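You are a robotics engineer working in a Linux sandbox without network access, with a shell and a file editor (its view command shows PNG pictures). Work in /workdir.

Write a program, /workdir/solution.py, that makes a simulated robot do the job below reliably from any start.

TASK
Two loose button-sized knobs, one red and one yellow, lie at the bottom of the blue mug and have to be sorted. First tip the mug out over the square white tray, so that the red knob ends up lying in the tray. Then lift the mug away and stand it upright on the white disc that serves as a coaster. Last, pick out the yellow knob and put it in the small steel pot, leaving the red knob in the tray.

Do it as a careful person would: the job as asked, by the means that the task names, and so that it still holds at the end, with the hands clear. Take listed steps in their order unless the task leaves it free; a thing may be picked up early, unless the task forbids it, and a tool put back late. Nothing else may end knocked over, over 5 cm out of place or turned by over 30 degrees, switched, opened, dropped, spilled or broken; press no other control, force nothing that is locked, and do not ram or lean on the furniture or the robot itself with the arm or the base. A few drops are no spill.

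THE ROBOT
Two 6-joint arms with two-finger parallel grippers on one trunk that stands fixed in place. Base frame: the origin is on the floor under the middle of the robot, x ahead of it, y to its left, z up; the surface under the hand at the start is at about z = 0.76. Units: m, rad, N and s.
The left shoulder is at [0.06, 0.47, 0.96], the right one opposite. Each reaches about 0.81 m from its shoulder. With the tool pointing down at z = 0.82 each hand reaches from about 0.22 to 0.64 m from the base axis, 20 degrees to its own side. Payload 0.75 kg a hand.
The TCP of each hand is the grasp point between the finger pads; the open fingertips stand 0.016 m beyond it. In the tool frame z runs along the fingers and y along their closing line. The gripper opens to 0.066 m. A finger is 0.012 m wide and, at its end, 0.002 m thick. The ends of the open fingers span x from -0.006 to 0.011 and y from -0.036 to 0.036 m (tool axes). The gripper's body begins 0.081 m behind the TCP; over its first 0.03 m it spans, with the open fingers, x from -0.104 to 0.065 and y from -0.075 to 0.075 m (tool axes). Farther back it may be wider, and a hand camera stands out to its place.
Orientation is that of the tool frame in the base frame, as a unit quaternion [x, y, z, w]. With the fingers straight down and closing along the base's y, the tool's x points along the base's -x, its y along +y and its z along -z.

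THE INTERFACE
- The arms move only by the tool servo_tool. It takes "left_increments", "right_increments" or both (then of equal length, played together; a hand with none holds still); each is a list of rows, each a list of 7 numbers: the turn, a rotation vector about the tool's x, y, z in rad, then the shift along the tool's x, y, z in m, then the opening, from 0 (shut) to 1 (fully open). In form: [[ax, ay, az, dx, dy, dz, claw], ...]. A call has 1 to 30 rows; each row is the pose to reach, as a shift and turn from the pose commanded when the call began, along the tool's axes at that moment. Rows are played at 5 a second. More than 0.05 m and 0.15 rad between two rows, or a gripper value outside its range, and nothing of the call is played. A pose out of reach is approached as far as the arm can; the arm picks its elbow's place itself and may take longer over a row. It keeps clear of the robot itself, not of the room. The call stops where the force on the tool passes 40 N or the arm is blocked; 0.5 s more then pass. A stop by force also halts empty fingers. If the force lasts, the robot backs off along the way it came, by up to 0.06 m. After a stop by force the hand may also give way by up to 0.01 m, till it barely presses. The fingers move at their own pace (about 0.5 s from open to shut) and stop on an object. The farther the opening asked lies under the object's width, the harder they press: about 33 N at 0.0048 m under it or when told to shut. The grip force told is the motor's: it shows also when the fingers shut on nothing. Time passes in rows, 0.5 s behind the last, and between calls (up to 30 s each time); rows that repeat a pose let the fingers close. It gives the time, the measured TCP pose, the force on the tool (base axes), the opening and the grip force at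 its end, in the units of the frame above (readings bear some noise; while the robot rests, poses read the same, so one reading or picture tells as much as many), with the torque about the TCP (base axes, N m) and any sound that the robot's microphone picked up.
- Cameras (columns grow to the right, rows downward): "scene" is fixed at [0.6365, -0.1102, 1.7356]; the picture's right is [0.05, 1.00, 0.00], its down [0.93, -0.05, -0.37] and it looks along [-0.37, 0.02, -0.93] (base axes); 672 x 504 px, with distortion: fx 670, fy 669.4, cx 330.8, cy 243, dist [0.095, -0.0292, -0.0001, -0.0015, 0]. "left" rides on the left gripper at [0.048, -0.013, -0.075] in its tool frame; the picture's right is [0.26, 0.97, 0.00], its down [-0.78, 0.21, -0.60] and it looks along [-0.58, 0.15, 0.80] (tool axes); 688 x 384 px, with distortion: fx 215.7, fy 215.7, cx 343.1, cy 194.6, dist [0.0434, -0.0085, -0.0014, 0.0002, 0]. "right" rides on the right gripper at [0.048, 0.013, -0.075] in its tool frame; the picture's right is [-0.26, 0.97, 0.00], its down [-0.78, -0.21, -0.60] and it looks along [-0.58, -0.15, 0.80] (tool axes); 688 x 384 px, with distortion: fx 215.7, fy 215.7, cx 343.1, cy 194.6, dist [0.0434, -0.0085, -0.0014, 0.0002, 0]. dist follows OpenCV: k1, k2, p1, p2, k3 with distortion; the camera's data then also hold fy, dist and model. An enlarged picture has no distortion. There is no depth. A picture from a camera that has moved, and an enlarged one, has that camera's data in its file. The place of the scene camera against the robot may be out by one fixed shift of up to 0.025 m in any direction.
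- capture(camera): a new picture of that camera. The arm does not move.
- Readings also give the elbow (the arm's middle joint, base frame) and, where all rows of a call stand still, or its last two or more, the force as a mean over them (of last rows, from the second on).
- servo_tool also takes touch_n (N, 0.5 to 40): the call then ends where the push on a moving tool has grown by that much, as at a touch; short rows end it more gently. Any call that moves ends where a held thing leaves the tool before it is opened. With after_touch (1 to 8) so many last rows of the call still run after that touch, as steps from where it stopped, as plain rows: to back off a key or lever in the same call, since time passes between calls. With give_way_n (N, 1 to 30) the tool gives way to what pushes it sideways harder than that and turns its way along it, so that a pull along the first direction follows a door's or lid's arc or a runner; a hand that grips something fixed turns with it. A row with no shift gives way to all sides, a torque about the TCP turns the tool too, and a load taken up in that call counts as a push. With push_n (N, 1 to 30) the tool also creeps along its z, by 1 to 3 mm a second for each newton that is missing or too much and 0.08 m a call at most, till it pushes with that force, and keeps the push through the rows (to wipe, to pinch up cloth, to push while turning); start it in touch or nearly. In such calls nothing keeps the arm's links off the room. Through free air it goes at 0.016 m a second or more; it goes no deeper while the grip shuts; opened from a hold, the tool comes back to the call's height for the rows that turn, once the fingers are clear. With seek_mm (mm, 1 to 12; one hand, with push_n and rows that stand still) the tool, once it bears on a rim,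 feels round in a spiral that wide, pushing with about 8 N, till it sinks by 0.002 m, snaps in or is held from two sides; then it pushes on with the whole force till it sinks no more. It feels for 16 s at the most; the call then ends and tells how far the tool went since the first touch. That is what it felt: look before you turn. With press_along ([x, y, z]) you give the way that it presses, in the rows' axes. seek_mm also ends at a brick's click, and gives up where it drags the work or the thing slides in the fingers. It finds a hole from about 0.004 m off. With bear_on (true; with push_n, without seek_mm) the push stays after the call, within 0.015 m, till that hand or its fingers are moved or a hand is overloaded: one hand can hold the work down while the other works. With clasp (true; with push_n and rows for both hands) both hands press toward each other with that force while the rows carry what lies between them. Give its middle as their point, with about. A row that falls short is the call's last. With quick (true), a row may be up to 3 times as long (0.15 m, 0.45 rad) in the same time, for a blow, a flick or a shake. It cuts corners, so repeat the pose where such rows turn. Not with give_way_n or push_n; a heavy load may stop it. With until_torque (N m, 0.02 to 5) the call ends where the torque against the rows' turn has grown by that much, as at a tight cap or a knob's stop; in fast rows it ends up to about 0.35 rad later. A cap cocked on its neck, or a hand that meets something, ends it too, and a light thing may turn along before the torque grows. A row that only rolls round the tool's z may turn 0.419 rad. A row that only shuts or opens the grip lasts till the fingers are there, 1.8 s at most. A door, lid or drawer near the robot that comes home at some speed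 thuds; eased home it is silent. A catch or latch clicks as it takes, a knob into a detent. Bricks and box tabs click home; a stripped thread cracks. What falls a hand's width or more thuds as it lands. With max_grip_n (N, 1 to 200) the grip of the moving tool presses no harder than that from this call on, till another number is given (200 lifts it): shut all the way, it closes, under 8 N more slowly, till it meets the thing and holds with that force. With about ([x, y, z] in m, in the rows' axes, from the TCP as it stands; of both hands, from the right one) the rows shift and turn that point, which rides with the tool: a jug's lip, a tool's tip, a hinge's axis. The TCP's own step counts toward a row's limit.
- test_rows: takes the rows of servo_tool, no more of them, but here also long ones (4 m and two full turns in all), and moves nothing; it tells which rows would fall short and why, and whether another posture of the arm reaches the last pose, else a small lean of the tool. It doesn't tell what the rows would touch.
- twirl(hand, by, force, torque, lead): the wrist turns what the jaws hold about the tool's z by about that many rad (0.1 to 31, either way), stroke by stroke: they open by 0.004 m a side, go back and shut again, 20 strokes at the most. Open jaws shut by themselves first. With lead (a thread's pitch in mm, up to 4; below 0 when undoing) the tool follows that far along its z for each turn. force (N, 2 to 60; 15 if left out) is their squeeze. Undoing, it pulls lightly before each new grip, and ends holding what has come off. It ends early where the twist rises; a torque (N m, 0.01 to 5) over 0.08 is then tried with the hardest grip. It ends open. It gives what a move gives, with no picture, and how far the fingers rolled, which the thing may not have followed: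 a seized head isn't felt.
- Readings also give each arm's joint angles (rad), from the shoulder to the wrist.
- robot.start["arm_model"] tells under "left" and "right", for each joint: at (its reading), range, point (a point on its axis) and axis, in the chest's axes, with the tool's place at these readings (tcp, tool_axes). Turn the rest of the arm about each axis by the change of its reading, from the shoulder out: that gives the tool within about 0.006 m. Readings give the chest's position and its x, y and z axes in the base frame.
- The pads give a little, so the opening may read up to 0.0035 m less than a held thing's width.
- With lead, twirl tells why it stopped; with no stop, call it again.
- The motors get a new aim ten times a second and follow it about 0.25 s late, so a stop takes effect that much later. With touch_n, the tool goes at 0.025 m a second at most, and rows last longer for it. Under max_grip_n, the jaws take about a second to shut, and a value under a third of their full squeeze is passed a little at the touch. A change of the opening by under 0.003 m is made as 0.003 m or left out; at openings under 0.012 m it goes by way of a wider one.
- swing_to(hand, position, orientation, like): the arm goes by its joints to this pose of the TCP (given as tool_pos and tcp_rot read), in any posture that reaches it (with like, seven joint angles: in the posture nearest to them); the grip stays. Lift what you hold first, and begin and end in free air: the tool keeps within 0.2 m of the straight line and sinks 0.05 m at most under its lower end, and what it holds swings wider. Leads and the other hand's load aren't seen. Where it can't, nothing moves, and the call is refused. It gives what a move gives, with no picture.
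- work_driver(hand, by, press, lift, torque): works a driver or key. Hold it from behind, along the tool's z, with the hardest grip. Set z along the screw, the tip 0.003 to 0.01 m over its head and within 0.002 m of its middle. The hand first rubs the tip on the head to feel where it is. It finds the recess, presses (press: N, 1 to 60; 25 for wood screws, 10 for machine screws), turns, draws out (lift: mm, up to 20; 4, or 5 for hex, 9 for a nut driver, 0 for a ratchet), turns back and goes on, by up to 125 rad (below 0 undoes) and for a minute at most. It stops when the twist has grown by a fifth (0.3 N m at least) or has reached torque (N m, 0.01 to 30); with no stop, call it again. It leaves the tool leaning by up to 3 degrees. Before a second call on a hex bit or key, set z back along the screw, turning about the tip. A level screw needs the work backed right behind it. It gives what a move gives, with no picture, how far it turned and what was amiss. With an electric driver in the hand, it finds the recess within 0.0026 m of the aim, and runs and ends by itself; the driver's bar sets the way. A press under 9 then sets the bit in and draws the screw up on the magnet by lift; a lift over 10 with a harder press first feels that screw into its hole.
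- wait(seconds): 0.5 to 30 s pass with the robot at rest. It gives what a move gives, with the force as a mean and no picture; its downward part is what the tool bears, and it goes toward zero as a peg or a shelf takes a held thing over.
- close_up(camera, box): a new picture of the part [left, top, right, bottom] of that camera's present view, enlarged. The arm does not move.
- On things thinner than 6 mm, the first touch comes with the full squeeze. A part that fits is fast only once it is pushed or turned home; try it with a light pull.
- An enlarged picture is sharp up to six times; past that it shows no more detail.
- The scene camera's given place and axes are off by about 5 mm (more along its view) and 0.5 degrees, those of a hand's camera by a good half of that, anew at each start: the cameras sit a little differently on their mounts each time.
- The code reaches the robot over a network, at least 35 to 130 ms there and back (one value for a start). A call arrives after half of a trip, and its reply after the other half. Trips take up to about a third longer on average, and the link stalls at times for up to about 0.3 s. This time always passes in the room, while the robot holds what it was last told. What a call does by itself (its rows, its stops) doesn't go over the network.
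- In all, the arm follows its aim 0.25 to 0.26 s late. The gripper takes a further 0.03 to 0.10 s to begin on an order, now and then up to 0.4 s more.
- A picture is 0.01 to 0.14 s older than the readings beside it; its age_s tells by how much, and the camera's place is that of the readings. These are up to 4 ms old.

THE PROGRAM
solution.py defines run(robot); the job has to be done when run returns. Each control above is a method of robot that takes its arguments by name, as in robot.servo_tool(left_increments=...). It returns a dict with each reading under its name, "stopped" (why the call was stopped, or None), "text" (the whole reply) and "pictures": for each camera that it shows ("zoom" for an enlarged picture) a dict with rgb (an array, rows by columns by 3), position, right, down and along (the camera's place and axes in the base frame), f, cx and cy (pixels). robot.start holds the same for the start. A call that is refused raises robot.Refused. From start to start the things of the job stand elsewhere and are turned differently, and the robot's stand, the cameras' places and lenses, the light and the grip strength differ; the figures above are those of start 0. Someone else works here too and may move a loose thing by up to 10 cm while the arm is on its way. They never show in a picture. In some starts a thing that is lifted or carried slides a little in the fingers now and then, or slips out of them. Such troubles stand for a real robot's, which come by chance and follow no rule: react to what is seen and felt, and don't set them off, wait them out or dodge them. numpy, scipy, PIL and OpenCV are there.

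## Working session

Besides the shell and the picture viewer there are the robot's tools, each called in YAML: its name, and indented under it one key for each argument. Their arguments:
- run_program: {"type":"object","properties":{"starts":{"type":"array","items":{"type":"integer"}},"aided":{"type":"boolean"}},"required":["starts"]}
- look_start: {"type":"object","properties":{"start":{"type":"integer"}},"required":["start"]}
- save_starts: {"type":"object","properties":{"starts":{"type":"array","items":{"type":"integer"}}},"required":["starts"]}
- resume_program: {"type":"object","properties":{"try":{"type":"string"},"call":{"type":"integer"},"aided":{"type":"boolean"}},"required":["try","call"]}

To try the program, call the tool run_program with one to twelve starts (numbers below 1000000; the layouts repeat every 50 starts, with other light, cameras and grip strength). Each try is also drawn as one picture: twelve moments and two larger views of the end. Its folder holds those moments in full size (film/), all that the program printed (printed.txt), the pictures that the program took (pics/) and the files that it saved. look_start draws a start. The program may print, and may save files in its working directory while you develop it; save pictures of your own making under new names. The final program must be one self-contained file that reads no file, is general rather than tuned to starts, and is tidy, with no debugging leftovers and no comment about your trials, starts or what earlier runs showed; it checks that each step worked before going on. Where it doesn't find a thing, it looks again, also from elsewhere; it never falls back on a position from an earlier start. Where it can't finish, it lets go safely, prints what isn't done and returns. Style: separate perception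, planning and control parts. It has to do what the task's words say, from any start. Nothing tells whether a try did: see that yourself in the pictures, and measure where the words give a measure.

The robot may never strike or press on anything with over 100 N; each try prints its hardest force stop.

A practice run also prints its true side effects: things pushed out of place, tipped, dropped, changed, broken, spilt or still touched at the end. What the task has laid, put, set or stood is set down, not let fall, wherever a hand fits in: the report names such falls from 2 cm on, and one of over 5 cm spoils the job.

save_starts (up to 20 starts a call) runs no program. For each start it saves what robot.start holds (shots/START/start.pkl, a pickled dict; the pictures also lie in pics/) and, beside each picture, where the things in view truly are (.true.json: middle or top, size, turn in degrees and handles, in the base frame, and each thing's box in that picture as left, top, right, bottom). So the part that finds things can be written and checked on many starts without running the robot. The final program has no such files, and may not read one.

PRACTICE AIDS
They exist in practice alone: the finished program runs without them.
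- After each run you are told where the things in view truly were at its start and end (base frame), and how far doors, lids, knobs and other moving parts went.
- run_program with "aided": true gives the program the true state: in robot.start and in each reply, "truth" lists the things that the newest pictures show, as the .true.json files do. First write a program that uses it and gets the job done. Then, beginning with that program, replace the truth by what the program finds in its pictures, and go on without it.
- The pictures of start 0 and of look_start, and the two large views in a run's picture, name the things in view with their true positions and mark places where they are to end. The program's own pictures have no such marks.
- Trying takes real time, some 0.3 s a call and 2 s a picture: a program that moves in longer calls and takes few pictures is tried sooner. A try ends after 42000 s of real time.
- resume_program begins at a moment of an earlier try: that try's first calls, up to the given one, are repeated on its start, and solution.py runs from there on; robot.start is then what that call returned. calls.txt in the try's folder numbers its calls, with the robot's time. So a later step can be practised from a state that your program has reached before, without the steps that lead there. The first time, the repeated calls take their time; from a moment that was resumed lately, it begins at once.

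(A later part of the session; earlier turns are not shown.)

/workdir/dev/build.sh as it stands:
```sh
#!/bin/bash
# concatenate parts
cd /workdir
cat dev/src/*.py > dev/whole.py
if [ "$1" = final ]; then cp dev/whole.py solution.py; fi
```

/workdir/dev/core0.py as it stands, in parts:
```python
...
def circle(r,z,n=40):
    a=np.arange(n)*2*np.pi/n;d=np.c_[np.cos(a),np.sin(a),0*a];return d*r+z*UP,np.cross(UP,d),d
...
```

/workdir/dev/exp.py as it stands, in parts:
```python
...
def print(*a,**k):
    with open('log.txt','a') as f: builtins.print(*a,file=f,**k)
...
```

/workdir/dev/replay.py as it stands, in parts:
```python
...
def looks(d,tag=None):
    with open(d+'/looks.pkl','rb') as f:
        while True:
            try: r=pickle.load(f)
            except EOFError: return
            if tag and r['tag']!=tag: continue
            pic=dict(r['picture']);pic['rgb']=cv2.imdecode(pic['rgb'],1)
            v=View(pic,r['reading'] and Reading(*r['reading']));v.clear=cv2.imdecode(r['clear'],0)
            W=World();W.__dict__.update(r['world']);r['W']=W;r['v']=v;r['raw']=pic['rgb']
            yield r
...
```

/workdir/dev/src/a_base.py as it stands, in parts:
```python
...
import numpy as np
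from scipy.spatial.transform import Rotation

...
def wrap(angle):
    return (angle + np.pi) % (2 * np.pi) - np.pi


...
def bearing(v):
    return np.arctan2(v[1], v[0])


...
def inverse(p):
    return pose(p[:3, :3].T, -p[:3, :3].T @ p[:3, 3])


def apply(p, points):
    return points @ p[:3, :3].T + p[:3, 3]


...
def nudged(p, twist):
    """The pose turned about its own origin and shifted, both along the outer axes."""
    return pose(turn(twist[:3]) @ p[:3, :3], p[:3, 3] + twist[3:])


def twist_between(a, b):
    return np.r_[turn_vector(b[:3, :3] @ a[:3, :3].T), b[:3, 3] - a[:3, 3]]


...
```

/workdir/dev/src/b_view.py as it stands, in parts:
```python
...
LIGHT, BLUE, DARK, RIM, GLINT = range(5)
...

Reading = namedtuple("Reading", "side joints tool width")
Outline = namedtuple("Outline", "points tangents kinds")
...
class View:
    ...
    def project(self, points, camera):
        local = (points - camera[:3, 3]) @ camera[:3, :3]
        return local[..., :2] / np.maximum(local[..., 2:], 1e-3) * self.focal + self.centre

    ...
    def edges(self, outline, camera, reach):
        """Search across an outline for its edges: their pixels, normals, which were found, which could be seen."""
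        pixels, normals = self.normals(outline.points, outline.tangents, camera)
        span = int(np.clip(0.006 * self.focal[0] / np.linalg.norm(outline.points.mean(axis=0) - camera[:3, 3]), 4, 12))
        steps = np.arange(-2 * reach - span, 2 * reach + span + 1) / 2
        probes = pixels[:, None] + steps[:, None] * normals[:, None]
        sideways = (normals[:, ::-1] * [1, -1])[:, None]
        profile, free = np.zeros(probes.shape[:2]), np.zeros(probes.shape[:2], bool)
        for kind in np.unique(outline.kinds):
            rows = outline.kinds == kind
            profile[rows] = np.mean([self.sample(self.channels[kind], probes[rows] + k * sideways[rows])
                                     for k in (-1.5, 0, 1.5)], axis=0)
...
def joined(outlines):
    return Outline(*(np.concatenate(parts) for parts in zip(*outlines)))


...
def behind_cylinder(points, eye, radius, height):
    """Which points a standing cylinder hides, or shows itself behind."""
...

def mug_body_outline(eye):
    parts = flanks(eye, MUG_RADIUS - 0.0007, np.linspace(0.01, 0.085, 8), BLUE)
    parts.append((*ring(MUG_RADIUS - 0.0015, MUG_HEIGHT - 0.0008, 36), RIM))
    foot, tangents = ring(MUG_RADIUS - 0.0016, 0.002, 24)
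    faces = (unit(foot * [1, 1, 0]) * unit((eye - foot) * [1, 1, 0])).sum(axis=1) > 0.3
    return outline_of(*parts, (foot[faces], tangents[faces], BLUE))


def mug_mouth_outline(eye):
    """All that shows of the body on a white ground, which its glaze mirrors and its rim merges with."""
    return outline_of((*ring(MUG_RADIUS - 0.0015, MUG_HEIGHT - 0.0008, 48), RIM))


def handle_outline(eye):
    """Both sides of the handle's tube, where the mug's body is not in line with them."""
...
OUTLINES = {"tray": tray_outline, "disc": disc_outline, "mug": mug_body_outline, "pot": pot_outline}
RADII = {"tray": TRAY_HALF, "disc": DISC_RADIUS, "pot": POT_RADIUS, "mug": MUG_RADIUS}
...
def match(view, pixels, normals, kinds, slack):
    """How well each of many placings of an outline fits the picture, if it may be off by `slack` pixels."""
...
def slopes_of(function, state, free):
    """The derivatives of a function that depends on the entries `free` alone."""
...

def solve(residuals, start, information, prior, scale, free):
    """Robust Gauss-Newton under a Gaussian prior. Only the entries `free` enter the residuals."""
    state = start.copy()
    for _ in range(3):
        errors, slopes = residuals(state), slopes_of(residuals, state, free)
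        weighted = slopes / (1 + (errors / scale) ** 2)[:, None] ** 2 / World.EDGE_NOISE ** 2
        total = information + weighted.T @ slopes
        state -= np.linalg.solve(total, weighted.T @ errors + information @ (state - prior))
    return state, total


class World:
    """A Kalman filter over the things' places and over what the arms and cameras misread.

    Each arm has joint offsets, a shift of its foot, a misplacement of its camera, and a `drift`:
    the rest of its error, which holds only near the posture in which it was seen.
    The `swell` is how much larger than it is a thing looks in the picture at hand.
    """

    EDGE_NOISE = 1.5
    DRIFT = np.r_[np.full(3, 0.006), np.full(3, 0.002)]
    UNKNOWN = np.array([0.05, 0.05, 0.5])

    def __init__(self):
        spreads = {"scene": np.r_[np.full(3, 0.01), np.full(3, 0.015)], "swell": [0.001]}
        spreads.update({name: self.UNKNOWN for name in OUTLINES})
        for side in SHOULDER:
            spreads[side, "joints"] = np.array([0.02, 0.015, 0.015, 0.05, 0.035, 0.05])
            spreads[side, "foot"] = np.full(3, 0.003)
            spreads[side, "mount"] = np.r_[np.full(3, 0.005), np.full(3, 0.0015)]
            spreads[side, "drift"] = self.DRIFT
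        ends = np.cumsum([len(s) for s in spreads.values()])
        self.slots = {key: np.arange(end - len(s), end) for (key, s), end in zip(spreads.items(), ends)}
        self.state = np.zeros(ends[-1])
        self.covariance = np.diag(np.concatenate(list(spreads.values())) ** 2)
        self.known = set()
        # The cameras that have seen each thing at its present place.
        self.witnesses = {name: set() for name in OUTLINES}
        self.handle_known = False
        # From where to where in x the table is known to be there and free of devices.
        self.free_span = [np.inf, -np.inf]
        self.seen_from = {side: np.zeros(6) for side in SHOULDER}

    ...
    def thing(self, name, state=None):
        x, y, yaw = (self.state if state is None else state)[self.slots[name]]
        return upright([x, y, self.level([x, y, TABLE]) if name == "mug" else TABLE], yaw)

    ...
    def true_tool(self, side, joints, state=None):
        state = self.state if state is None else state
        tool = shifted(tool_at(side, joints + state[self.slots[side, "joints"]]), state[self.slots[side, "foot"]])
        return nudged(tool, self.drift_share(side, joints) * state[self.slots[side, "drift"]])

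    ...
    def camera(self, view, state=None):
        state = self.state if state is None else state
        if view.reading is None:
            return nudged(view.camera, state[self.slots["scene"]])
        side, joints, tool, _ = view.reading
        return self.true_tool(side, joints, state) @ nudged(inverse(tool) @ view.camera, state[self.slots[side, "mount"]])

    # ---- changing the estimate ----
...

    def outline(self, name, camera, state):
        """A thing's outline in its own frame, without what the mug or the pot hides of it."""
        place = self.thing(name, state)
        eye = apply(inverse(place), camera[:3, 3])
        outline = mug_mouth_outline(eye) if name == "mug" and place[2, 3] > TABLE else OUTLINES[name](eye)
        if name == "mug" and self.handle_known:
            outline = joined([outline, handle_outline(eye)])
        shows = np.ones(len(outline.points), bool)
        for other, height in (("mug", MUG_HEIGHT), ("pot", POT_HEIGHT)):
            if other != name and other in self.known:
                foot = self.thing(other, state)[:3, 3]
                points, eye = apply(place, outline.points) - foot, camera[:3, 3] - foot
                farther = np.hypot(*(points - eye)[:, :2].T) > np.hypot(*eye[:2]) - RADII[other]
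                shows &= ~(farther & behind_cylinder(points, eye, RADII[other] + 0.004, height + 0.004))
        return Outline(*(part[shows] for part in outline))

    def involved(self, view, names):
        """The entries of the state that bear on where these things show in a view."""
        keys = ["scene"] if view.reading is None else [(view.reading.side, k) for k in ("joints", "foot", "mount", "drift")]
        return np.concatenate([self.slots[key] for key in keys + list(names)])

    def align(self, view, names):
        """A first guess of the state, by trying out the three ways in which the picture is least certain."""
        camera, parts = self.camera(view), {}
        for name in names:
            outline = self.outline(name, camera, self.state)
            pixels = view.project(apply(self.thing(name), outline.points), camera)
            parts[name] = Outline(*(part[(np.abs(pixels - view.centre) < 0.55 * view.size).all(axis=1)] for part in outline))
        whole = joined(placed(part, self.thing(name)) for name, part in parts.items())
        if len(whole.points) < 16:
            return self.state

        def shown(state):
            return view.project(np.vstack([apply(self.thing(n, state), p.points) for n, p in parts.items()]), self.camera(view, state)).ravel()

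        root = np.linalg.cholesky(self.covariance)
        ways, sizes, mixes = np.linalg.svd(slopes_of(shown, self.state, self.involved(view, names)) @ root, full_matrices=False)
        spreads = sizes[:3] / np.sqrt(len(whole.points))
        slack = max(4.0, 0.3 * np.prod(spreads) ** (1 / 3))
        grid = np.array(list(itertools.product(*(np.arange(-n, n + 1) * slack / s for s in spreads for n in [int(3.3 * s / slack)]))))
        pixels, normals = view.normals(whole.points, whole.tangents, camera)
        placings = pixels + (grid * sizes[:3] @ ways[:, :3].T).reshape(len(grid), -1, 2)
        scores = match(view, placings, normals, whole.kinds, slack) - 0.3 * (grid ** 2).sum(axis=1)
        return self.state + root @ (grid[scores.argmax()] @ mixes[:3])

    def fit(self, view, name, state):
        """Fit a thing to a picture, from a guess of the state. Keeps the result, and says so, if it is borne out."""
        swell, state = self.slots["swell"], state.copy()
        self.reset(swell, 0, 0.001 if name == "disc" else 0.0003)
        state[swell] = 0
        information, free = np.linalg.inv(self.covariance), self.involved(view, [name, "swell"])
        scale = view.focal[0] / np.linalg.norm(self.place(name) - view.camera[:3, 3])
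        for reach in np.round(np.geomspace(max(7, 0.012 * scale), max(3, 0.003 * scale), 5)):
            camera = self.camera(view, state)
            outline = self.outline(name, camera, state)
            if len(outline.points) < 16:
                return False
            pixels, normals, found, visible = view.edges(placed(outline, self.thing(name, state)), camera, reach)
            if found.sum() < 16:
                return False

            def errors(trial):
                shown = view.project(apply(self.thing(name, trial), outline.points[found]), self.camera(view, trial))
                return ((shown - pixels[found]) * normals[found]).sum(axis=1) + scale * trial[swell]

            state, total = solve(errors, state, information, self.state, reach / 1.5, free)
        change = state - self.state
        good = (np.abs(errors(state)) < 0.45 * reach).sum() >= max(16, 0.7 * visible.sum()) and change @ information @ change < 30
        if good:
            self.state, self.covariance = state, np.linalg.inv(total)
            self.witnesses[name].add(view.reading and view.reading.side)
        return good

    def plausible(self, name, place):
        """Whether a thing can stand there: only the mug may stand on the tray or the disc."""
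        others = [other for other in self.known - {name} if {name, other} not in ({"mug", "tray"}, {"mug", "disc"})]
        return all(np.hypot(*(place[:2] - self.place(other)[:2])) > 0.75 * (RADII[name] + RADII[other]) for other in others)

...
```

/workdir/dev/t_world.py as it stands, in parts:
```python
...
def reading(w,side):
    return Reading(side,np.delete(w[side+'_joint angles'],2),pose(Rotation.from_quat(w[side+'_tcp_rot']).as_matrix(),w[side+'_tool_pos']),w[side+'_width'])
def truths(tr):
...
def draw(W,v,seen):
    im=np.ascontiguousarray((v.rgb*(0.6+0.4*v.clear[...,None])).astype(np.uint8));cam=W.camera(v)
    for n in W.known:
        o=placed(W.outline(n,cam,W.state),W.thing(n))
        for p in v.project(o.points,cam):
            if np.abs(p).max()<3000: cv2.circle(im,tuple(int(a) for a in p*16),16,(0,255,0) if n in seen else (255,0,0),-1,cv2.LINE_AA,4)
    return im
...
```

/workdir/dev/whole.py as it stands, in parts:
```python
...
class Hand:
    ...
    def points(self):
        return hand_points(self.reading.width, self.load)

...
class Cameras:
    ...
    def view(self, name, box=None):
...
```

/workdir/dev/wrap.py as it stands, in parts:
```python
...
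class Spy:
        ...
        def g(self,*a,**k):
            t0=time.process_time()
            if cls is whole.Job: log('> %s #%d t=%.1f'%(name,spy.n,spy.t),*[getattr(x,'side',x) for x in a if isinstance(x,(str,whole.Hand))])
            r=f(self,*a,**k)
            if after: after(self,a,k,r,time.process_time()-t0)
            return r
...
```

View /tmp/m.png

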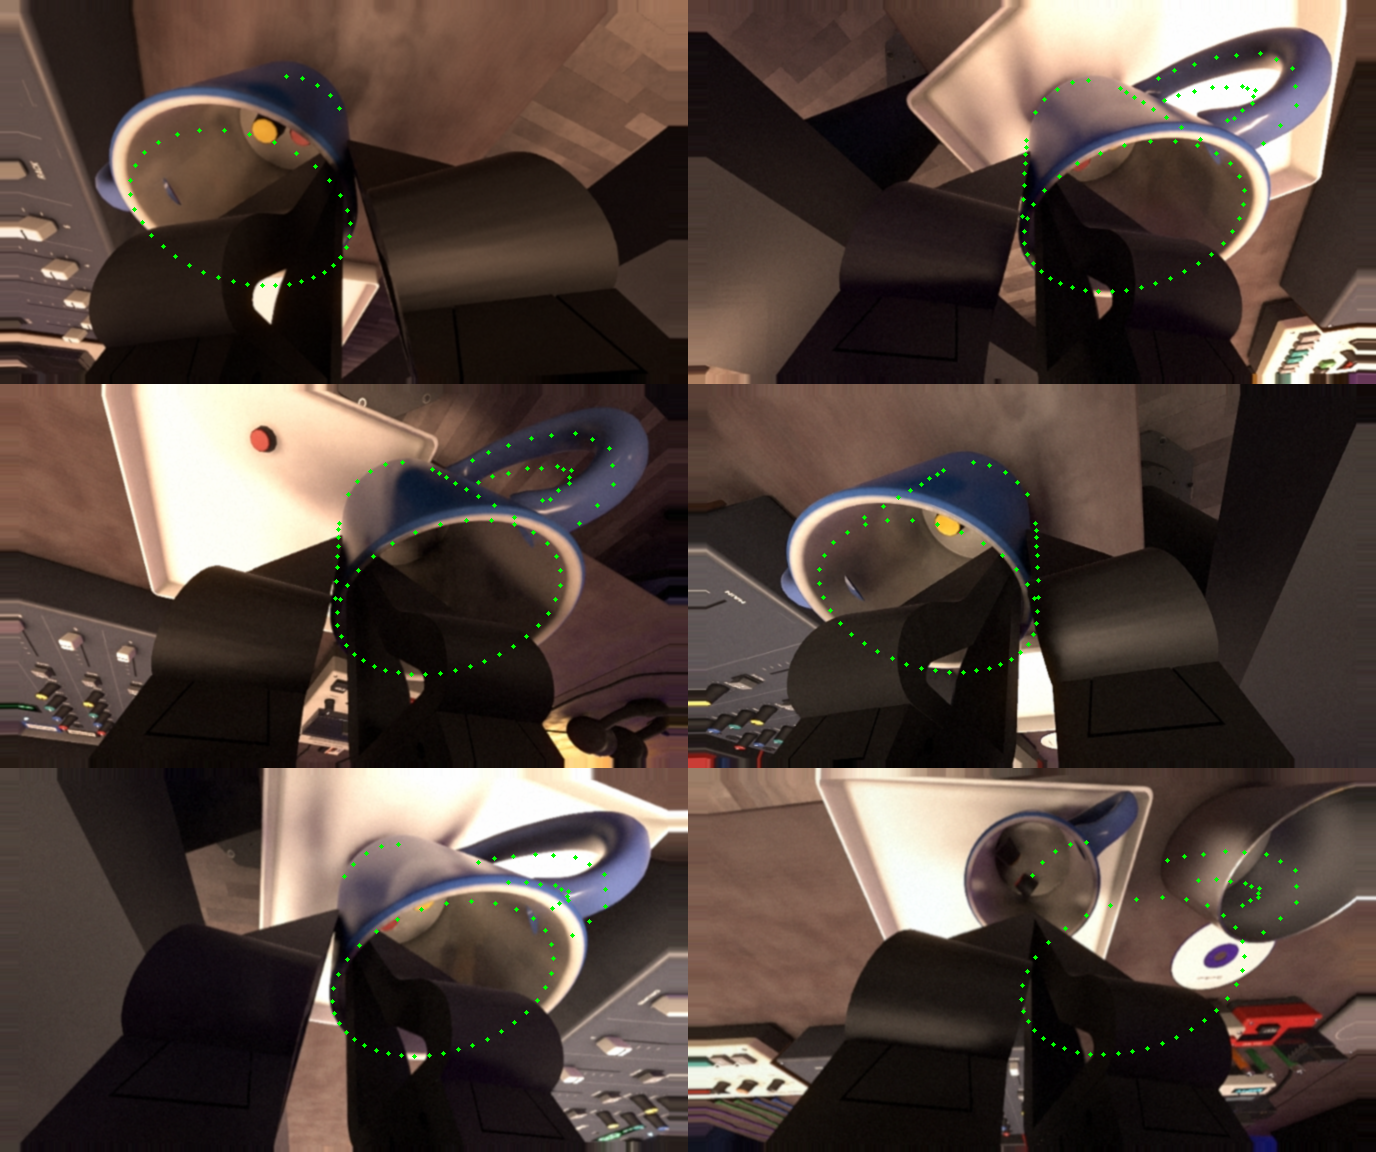

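```bash
cd /workdir; python3 - <<'E'
p='dev/src/b_view.py';s=open(p).read()
def rep(a,b):
    global s
    assert s.count(a)>=1,a
    s=s.replace(a,b)
a=s.index("def solve(residuals");b=s.index("class World:")
s=s[:a]+'''def trace(view, shape, viewpoint, guess, prior, covariance, free, swell=0.0003):
    """Fit a state to the edges in a picture, robustly and under a Gaussian prior; None if it isn't borne out.

    `viewpoint(state)` is the camera's pose in a thing's frame and `shape(eye)` the thing's outline there.
    Only the entries `free` move it. The thing may look larger or smaller than it is by about `swell`.
    """
    state, prior = np.r_[guess, 0], np.r_[prior, 0]
    information = block_diag(np.linalg.inv(covariance), swell ** -2)
    for share in np.linspace(0, 1, 5):
        camera = viewpoint(state[:-1])
        outline = shape(camera[:3, 3])
        if len(outline.points) < 16:
            return None
        scale = view.focal[0] / np.linalg.norm(outline.points - camera[:3, 3], axis=1).mean()
        reach = round(max(7, 0.012 * scale) ** (1 - share) * max(3, 0.003 * scale) ** share)
        pixels, normals, found, visible = view.edges(outline, camera, reach)
        if found.sum() < 16:
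            return None

        def errors(trial):
            return ((view.project(outline.points, viewpoint(trial[:-1])) - pixels) * normals).sum(axis=1)[found] + scale * trial[-1]

        for _ in range(3):
            misses, slopes = errors(state), slopes_of(errors, state, [*free, len(state) - 1])
            weighted = slopes / (1 + (1.5 * misses / reach) ** 2)[:, None] ** 2 / EDGE_NOISE ** 2
            total = information + weighted.T @ slopes
            state = state - np.linalg.solve(total, weighted.T @ misses + information @ (state - prior))
    agreeing, change = (np.abs(errors(state)) < 0.45 * reach).sum(), state - prior
    if agreeing < max(16, 0.7 * visible.sum()) or change @ information @ change > 30:
        return None
    return state[:-1], np.linalg.inv(total)[:-1, :-1]


def held_mug(view, camera, grip):
    """How the mug sits in the fingers now: the tool's pose in its frame, or None. The camera is in the tool's frame."""
    def viewpoint(twist):
        return grip @ inverse(nudged(np.eye(4), twist)) @ camera

    def shape(eye):
        return joined([mug_body_outline(eye, 90), handle_outline(eye)])

    outline = mug_body_outline(viewpoint(np.zeros(6))[:3, 3], 90)
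    twists = [np.array([0, swivel, twist, 0, 0, slide]) for swivel, twist, slide in
              itertools.product(np.arange(-4, 5) * 0.07, np.arange(-4, 5) * 0.08, np.arange(-3, 8) * 0.003)]
    pixels, normals = zip(*(view.normals(outline.points, outline.tangents, viewpoint(twist)) for twist in twists))
    scores = match(view, np.array(pixels), np.array(normals), outline.kinds, 9)
    spreads = np.array([0.04, 0.15, 0.2, 0.005, 0.002, 0.01])
    for best in np.argsort(-scores)[:4]:
        result = trace(view, shape, viewpoint, twists[best], np.zeros(6), np.diag(spreads ** 2), range(6))
        if result:
            return viewpoint(result[0]) @ inverse(camera)
    return None


'''+s[b:]
rep('''    The `swell` is how much larger than it is a thing looks in the picture at hand.
''','')
rep('''    EDGE_NOISE = 1.5
''','')
rep('''Reading = namedtuple(''','''EDGE_NOISE = 1.5

Reading = namedtuple(''')
rep('''        spreads = {"scene": np.r_[np.full(3, 0.01), np.full(3, 0.015)], "swell": [0.001]}
        spreads.update({name: self.UNKNOWN for name in OUTLINES})
''','''        spreads = {"scene": np.r_[np.full(3, 0.01), np.full(3, 0.015)], **{name: self.UNKNOWN for name in OUTLINES}}
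''')
a=s.index("        swell, state = self.slots");b=s.index("    def plausible")
s=s[:a]+'''        result = trace(view, lambda eye: self.outline(name, eye, state),
                       lambda trial: inverse(self.thing(name, trial)) @ self.camera(view, trial),
                       state, self.state, self.covariance, self.involved(view, [name]), 0.001 if name == "disc" else 0.0003)
        if result:
            self.state, self.covariance = result
            self.witnesses[name].add(view.reading and view.reading.side)
        return bool(result)

'''+s[b:]
rep('''    def outline(self, name, camera, state):
        """A thing's outline in its own frame, without what the mug or the pot hides of it."""
        place = self.thing(name, state)
        eye = apply(inverse(place), camera[:3, 3])
''','''    def outline(self, name, eye, state):
        """A thing's outline for an eye in its own frame, without what the mug or the pot hides of it."""
        place = self.thing(name, state)
''')
rep('''                points, eye = apply(place, outline.points) - foot, camera[:3, 3] - foot
                farther = np.hypot(*(points - eye)[:, :2].T) > np.hypot(*eye[:2]) - RADII[other]
                shows &= ~(farther & behind_cylinder(points, eye,''','''                points, origin = apply(place, outline.points) - foot, apply(place, eye) - foot
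                farther = np.hypot(*(points - origin)[:, :2].T) > np.hypot(*origin[:2]) - RADII[other]
                shows &= ~(farther & behind_cylinder(points, origin,''')
rep("outline = self.outline(name, camera, self.state)","outline = self.outline(name, apply(inverse(self.thing(name)), camera[:3, 3]), self.state)")
rep("def mug_body_outline(eye):","def mug_body_outline(eye, count=36):")
rep("MUG_HEIGHT - 0.0008, 36), RIM))","MUG_HEIGHT - 0.0008, count), RIM))")
rep('''        side, joints, tool, _ = view.reading
        return self.true_tool(side, joints, state) @ nudged(inverse(tool) @ view.camera, state[self.slots[side, "mount"]])
''','''        return self.true_tool(*view.reading[:2], state) @ self.mount(view, state)

    def mount(self, view, state=None):
        """A hand camera's pose in its tool's frame."""
        state = self.state if state is None else state
        return nudged(inverse(view.reading.tool) @ view.camera, state[self.slots[view.reading.side, "mount"]])
''')
open(p,'w').write(s)
p='dev/src/a_base.py';s=open(p).read()
rep("from scipy.spatial","from scipy.linalg import block_diag\nfrom scipy.spatial")
open(p,'w').write(s)
p='dev/t_world.py';s=open(p).read()
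rep("W.outline(n,cam,W.state)","W.outline(n,apply(inverse(W.thing(n)),cam[:3,3]),W.state)")
open(p,'w').write(s)
p='dev/replay.py';s=open(p).read()
rep("W=World();W.__dict__.update(r['world'])","""W=World();w=dict(r['world'])
            if 'swell' in w['slots']:
                k=np.concatenate([w['slots'][n] for n in W.slots]);w.update(slots=W.slots,state=w['state'][k],covariance=w['covariance'][np.ix_(k,k)])
            W.__dict__.update(w)""")
open(p,'w').write(s)
E
dev/build.sh; cd dev; cat > t_held.py <<'E'
from replay import *
import time
ims=[]
for d in sorted(glob.glob('/workdir/runs/%s*'%sys.argv[1])):
    for r in looks(d,'held'):
        v,W=r['v'],r['W'];cam=W.mount(v);t0=time.time();g=held_mug(v,cam,r['grip'])
        m=[t for t in r['truth'] or [] if t['name']=='mug']
        if g is None: print(d[-7:],r['n'],v.reading.side,None,'w %.1f'%(v.reading.width*1e3));g=r['grip']
        else:
            tw=twist_between(np.eye(4),inverse(g)@r['grip']);P=W.true_tool(*v.reading[:2])@inverse(g);T=truths(r['truth'])
            print(d[-7:],r['n'],v.reading.side,'%.1fs'%(time.time()-t0),np.degrees(tw[:3]).round(1),(tw[3:]*1e3).round(1),'w %.1f'%(v.reading.width*1e3),'mount',(W.state[W.slots[v.reading.side,'mount']][3:]*1e3).round(1),'z err %.1f'%((apply(P,.0475*Z)[2]-m[0]['centre'][2])*1e3),'yaw err %.1f'%np.degrees(wrap(bearing(P[:3,0])-T['mug'][2])),'tilt',m[0]['tilt'])
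        im=v.rgb.astype(np.uint8).copy();c=g@cam;o=joined([mug_body_outline(c[:3,3],90),handle_outline(c[:3,3])])
        for p in v.project(o.points,c):
            if abs(p).max()<3000: cv2.circle(im,tuple(p.astype(int)),2,(0,255,0),-1)
        ims.append(cv2.resize(im,None,fx=.5,fy=.5,interpolation=cv2.INTER_AREA))
while len(ims)%3: ims.append(ims[0]*0)
cv2.imwrite('/tmp/m.png',np.vstack([np.hstack(ims[i:i+3]) for i in range(0,min(len(ims),12),3)])[...,::-1])
E
python3 t_held.py 017;  python3 t_world.py ../runs/007_* > /tmp/o.txt;   grep -c mug, /tmp/o.txt;  grep -c disc, /tmp/o.txt
```

```text
_start0 26 right 0.1s [0.  0.5 9.6] [2.  0.9 0.7] w 3.6 mount [-1.8 -1.  -0. ] z err 0.7 yaw err 1.8 tilt 1
_start0 51 left 0.1s [-1.7  2.2 -3.3] [ 2.   0.5 -1.4] w 3.8 mount [ 0.6 -0.   0.5] z err 0.2 yaw err 0.5 tilt 1
_start0 61 left 0.1s [-2.5  2.6 -4.4] [ 0.   1.2 -0.2] w 3.8 mount [ 0.6 -0.   0.5] z err -2.2 yaw err 0.1 tilt 2
_start1 26 right 0.1s [1.9 0.3 0.8] [0.6 0.2 0.4] w 4.8 mount [0.  0.4 0.2] z err 1.5 yaw err 3.2 tilt 2
_start1 51 left 0.1s [ -5.  -15.6   3.5] [-3.9 -5.2 -8.8] w 3.6 mount [ 0.4 -0.  -0. ] z err 4.2 yaw err -4.4 tilt 1
_start1 60 left 0.1s [-0.4  1.2  1.6] [-1.5 -1.7 -8.1] w 3.5 mount [ 0.4 -0.  -0. ] z err 0.4 yaw err -1.9 tilt 2
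_start2 26 right 0.1s [-1.5 -0.1  2.7] [ 1.   0.  -0.9] w 5.1 mount [ 0.3 -0.1 -0. ] z err 0.5 yaw err -0.6 tilt 0
_start2 54 left 0.1s [ -0.1 -10.6   3.1] [-2.3 -2.4 -1.9] w 4.8 mount [-0.3  0.4  0.4] z err 4.4 yaw err -1.5 tilt 2
_start2 64 left 0.1s [  2.6 -10.   -1.3] [-2.1 -0.7  2.5] w 4.1 mount [-0.3  0.4  0.4] z err 1.5 yaw err -0.9 tilt 2
_start4 26 right 0.1s [0.4 0.6 6.5] [ 3.2 -2.3 -0.7] w 4.4 mount [-0.6  0.4  0.2] z err 0.6 yaw err 3.2 tilt 1
_start4 51 left 0.1s [ 1.4  0.3 13.2] [14.2 -1.3 -7. ] w 5.0 mount [-1.2  0.8  0.2] z err 2.1 yaw err -20.8 tilt 0
_start4 61 left None w 0.0
_start6 26 right 0.1s [-1.5 -0.2 -0.6] [ 0.6 -1.4  1.4] w 5.0 mount [ 1.3  2.  -0.2] z err 0.8 yaw err 0.2 tilt 1
_start6 51 left 0.1s [ 4.1 -9.4  1.7] [-1.2 -0.9 -2.6] w 4.6 mount [0.7 0.4 0.2] z err 3.1 yaw err 3.6 tilt 1
_start6 61 left 0.1s [  3.1 -11.6   2.8] [-2.6  4.3 -8.5] w 4.6 mount [0.7 0.4 0.2] z err 9.2 yaw err 2.5 tilt 1
_start7 26 right 0.1s [-1.8  0.7  4.1] [ 1.8 -2.  -1.7] w 5.1 mount [ 0.3 -0.1  0.4] z err 1.3 yaw err 1.2 tilt 2
_start7 49 left 0.1s [0.2 0.4 5.9] [ 8.1 -4.3 -6.3] w 4.7 mount [0.1 0.2 0. ] z err 5.9 yaw err -10.0 tilt 1
_start7 58 left 0.1s [-1.2  1.4 -5.1] [-0.1  0.9  0. ] w 4.7 mount [0.1 0.2 0. ] z err 0.2 yaw err 1.1 tilt 0
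23
23
```

View /tmp/m.png

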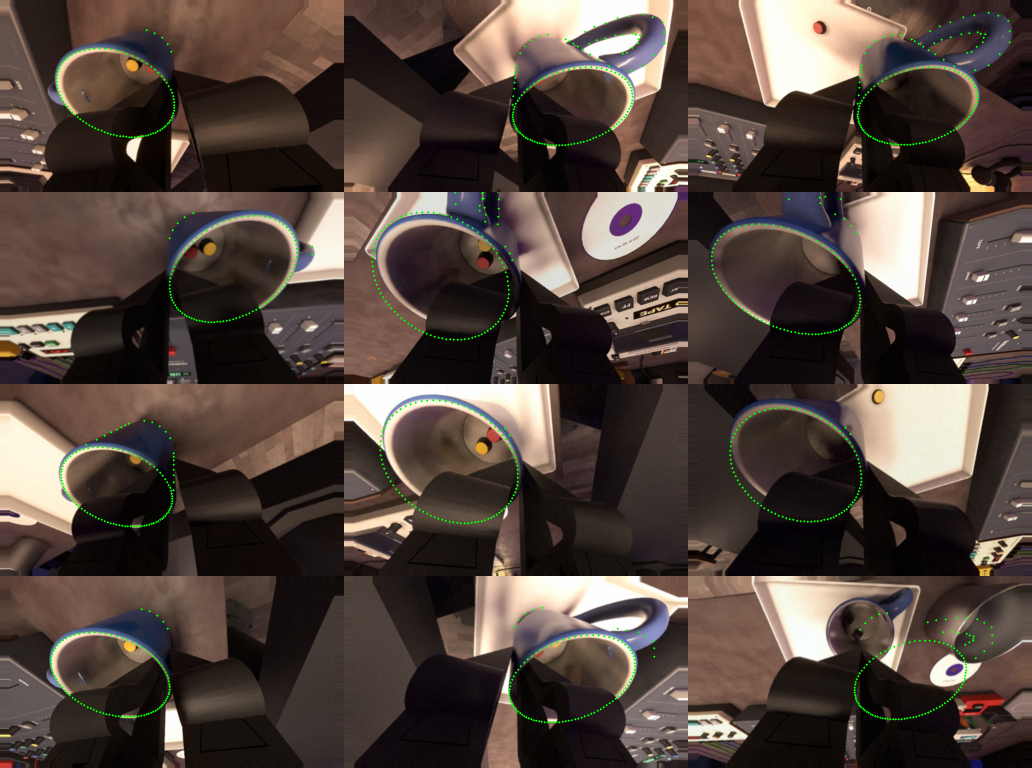

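```bash
cd /workdir; python3 - <<'E'
p='dev/src/b_view.py';s=open(p).read()
def rep(a,b):
    global s
    assert s.count(a)>=1,a
    s=s.replace(a,b)
rep("np.linalg.norm(outline.points.mean(axis=0) - camera[:3, 3]), 4, 12))","np.linalg.norm(outline.points - camera[:3, 3], axis=1).min(), 4, 24))")
rep("itertools.product(np.arange(-4, 5) * 0.07, np.arange(-4, 5) * 0.08, np.arange(-3, 8) * 0.003)]","itertools.product((-0.1, 0, 0.1), np.arange(-6, 7) * 0.06, np.arange(-3, 8) * 0.003)]")
rep("spreads = np.array([0.04, 0.15, 0.2, 0.005, 0.002, 0.01])","spreads = np.array([0.025, 0.04, 0.2, 0.003, 0.0015, 0.01])")
rep('''    for best in np.argsort(-scores)[:4]:
        result = trace(view, shape, viewpoint, twists[best], np.zeros(6), np.diag(spreads ** 2), range(6))
''','''    for best in np.argsort(-scores)[:4]:
        result = trace(view, shape, viewpoint, twists[best], np.zeros(6), np.diag(spreads ** 2), range(6))
''')
rep('''    def shape(eye):
        return joined([mug_body_outline(eye, 90), handle_outline(eye)])

    outline = mug_body_outline(viewpoint(np.zeros(6))[:3, 3], 90)
''','''    outline = mug_mouth_outline(90)
''')
rep("trace(view, shape, viewpoint, twists[best]","trace(view, lambda eye: outline, viewpoint, twists[best]")
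rep("def mug_body_outline(eye, count=36):","def mug_body_outline(eye):")
rep("MUG_HEIGHT - 0.0008, count), RIM))","MUG_HEIGHT - 0.0008, 36), RIM))")
rep("def mug_mouth_outline(eye):","def mug_mouth_outline(count=48):")
rep("MUG_HEIGHT - 0.0008, 48), RIM))","MUG_HEIGHT - 0.0008, count), RIM))")
rep("mug_mouth_outline(eye) if","mug_mouth_outline() if")
open(p,'w').write(s)
E
sed -i 's/mug_body_outline(c\[:3,3\],90)/mug_body_outline(c[:3,3])/' dev/t_held.py; dev/build.sh; cd dev; python3 t_held.py 017 | sed 's/mount.*z err/z err/'
```

```text
_start0 26 right 0.0s [ 0.4  2.1 11.2] [1.1 0.3 2.4] w 3.6 z err -0.6 yaw err 0.2 tilt 1
_start0 51 left 0.0s [-0.7  1.2 -5.1] [ 0.5 -0.2 -2.6] w 3.8 z err 0.8 yaw err 2.3 tilt 1
_start0 61 left 0.0s [-1.4  1.4 -3.5] [ 0.5 -0.4 -2.1] w 3.8 z err -1.1 yaw err -0.8 tilt 2
_start1 26 right 0.0s [-0.   2.5 -0.8] [0.  0.3 2.7] w 4.8 z err 0.5 yaw err 4.7 tilt 2
_start1 51 left None w 3.6
_start1 60 left 0.0s [-0.3  4.1  1.2] [ 0.  -0.1 -8.3] w 3.5 z err 0.7 yaw err -1.4 tilt 2
_start2 26 right 0.0s [-1.   1.7  3.8] [ 0.5 -0.5  1.1] w 5.1 z err -1.1 yaw err -1.7 tilt 0
_start2 54 left 0.0s [-0.6  2.   4. ] [ 0.6 -0.8  1.1] w 4.8 z err 0.9 yaw err -2.0 tilt 2
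_start2 64 left 0.0s [0.1 4.  4.2] [0.2 1.  2.9] w 4.1 z err -0.7 yaw err -6.3 tilt 2
_start4 26 right 0.0s [-0.7  2.3  9.2] [ 1.8 -1.2 -1.5] w 4.4 z err 0.8 yaw err 0.6 tilt 1
_start4 51 left 0.0s [ 0.1  1.  -7. ] [ 1.1  0.6 -3.2] w 5.0 z err -0.7 yaw err -0.6 tilt 0
_start4 61 left None w 0.0
_start6 26 right 0.0s [-1.8  0.9  0.4] [ 0.  -1.   1.8] w 5.0 z err 0.2 yaw err -0.8 tilt 1
_start6 51 left 0.0s [0.6 1.4 5.9] [ 0.7  0.1 -2.6] w 4.6 z err 0.7 yaw err -0.9 tilt 1
_start6 61 left 0.0s [0.3 2.4 4.2] [ 0.3  0.6 -1.3] w 4.6 z err 0.1 yaw err 1.2 tilt 1
_start7 26 right 0.0s [-1.9  2.   5.4] [ 1.1 -1.7 -1.2] w 5.1 z err 0.8 yaw err -0.1 tilt 2
_start7 49 left 0.0s [-1.6 -2.3 -3.8] [ 0.4 -0.5 -2.4] w 4.7 z err 3.2 yaw err -0.3 tilt 1
_start7 58 left 0.0s [-0.1  1.6 -4.2] [ 0.5  0.  -0.7] w 4.7 z err 0.2 yaw err 0.2 tilt 0
```

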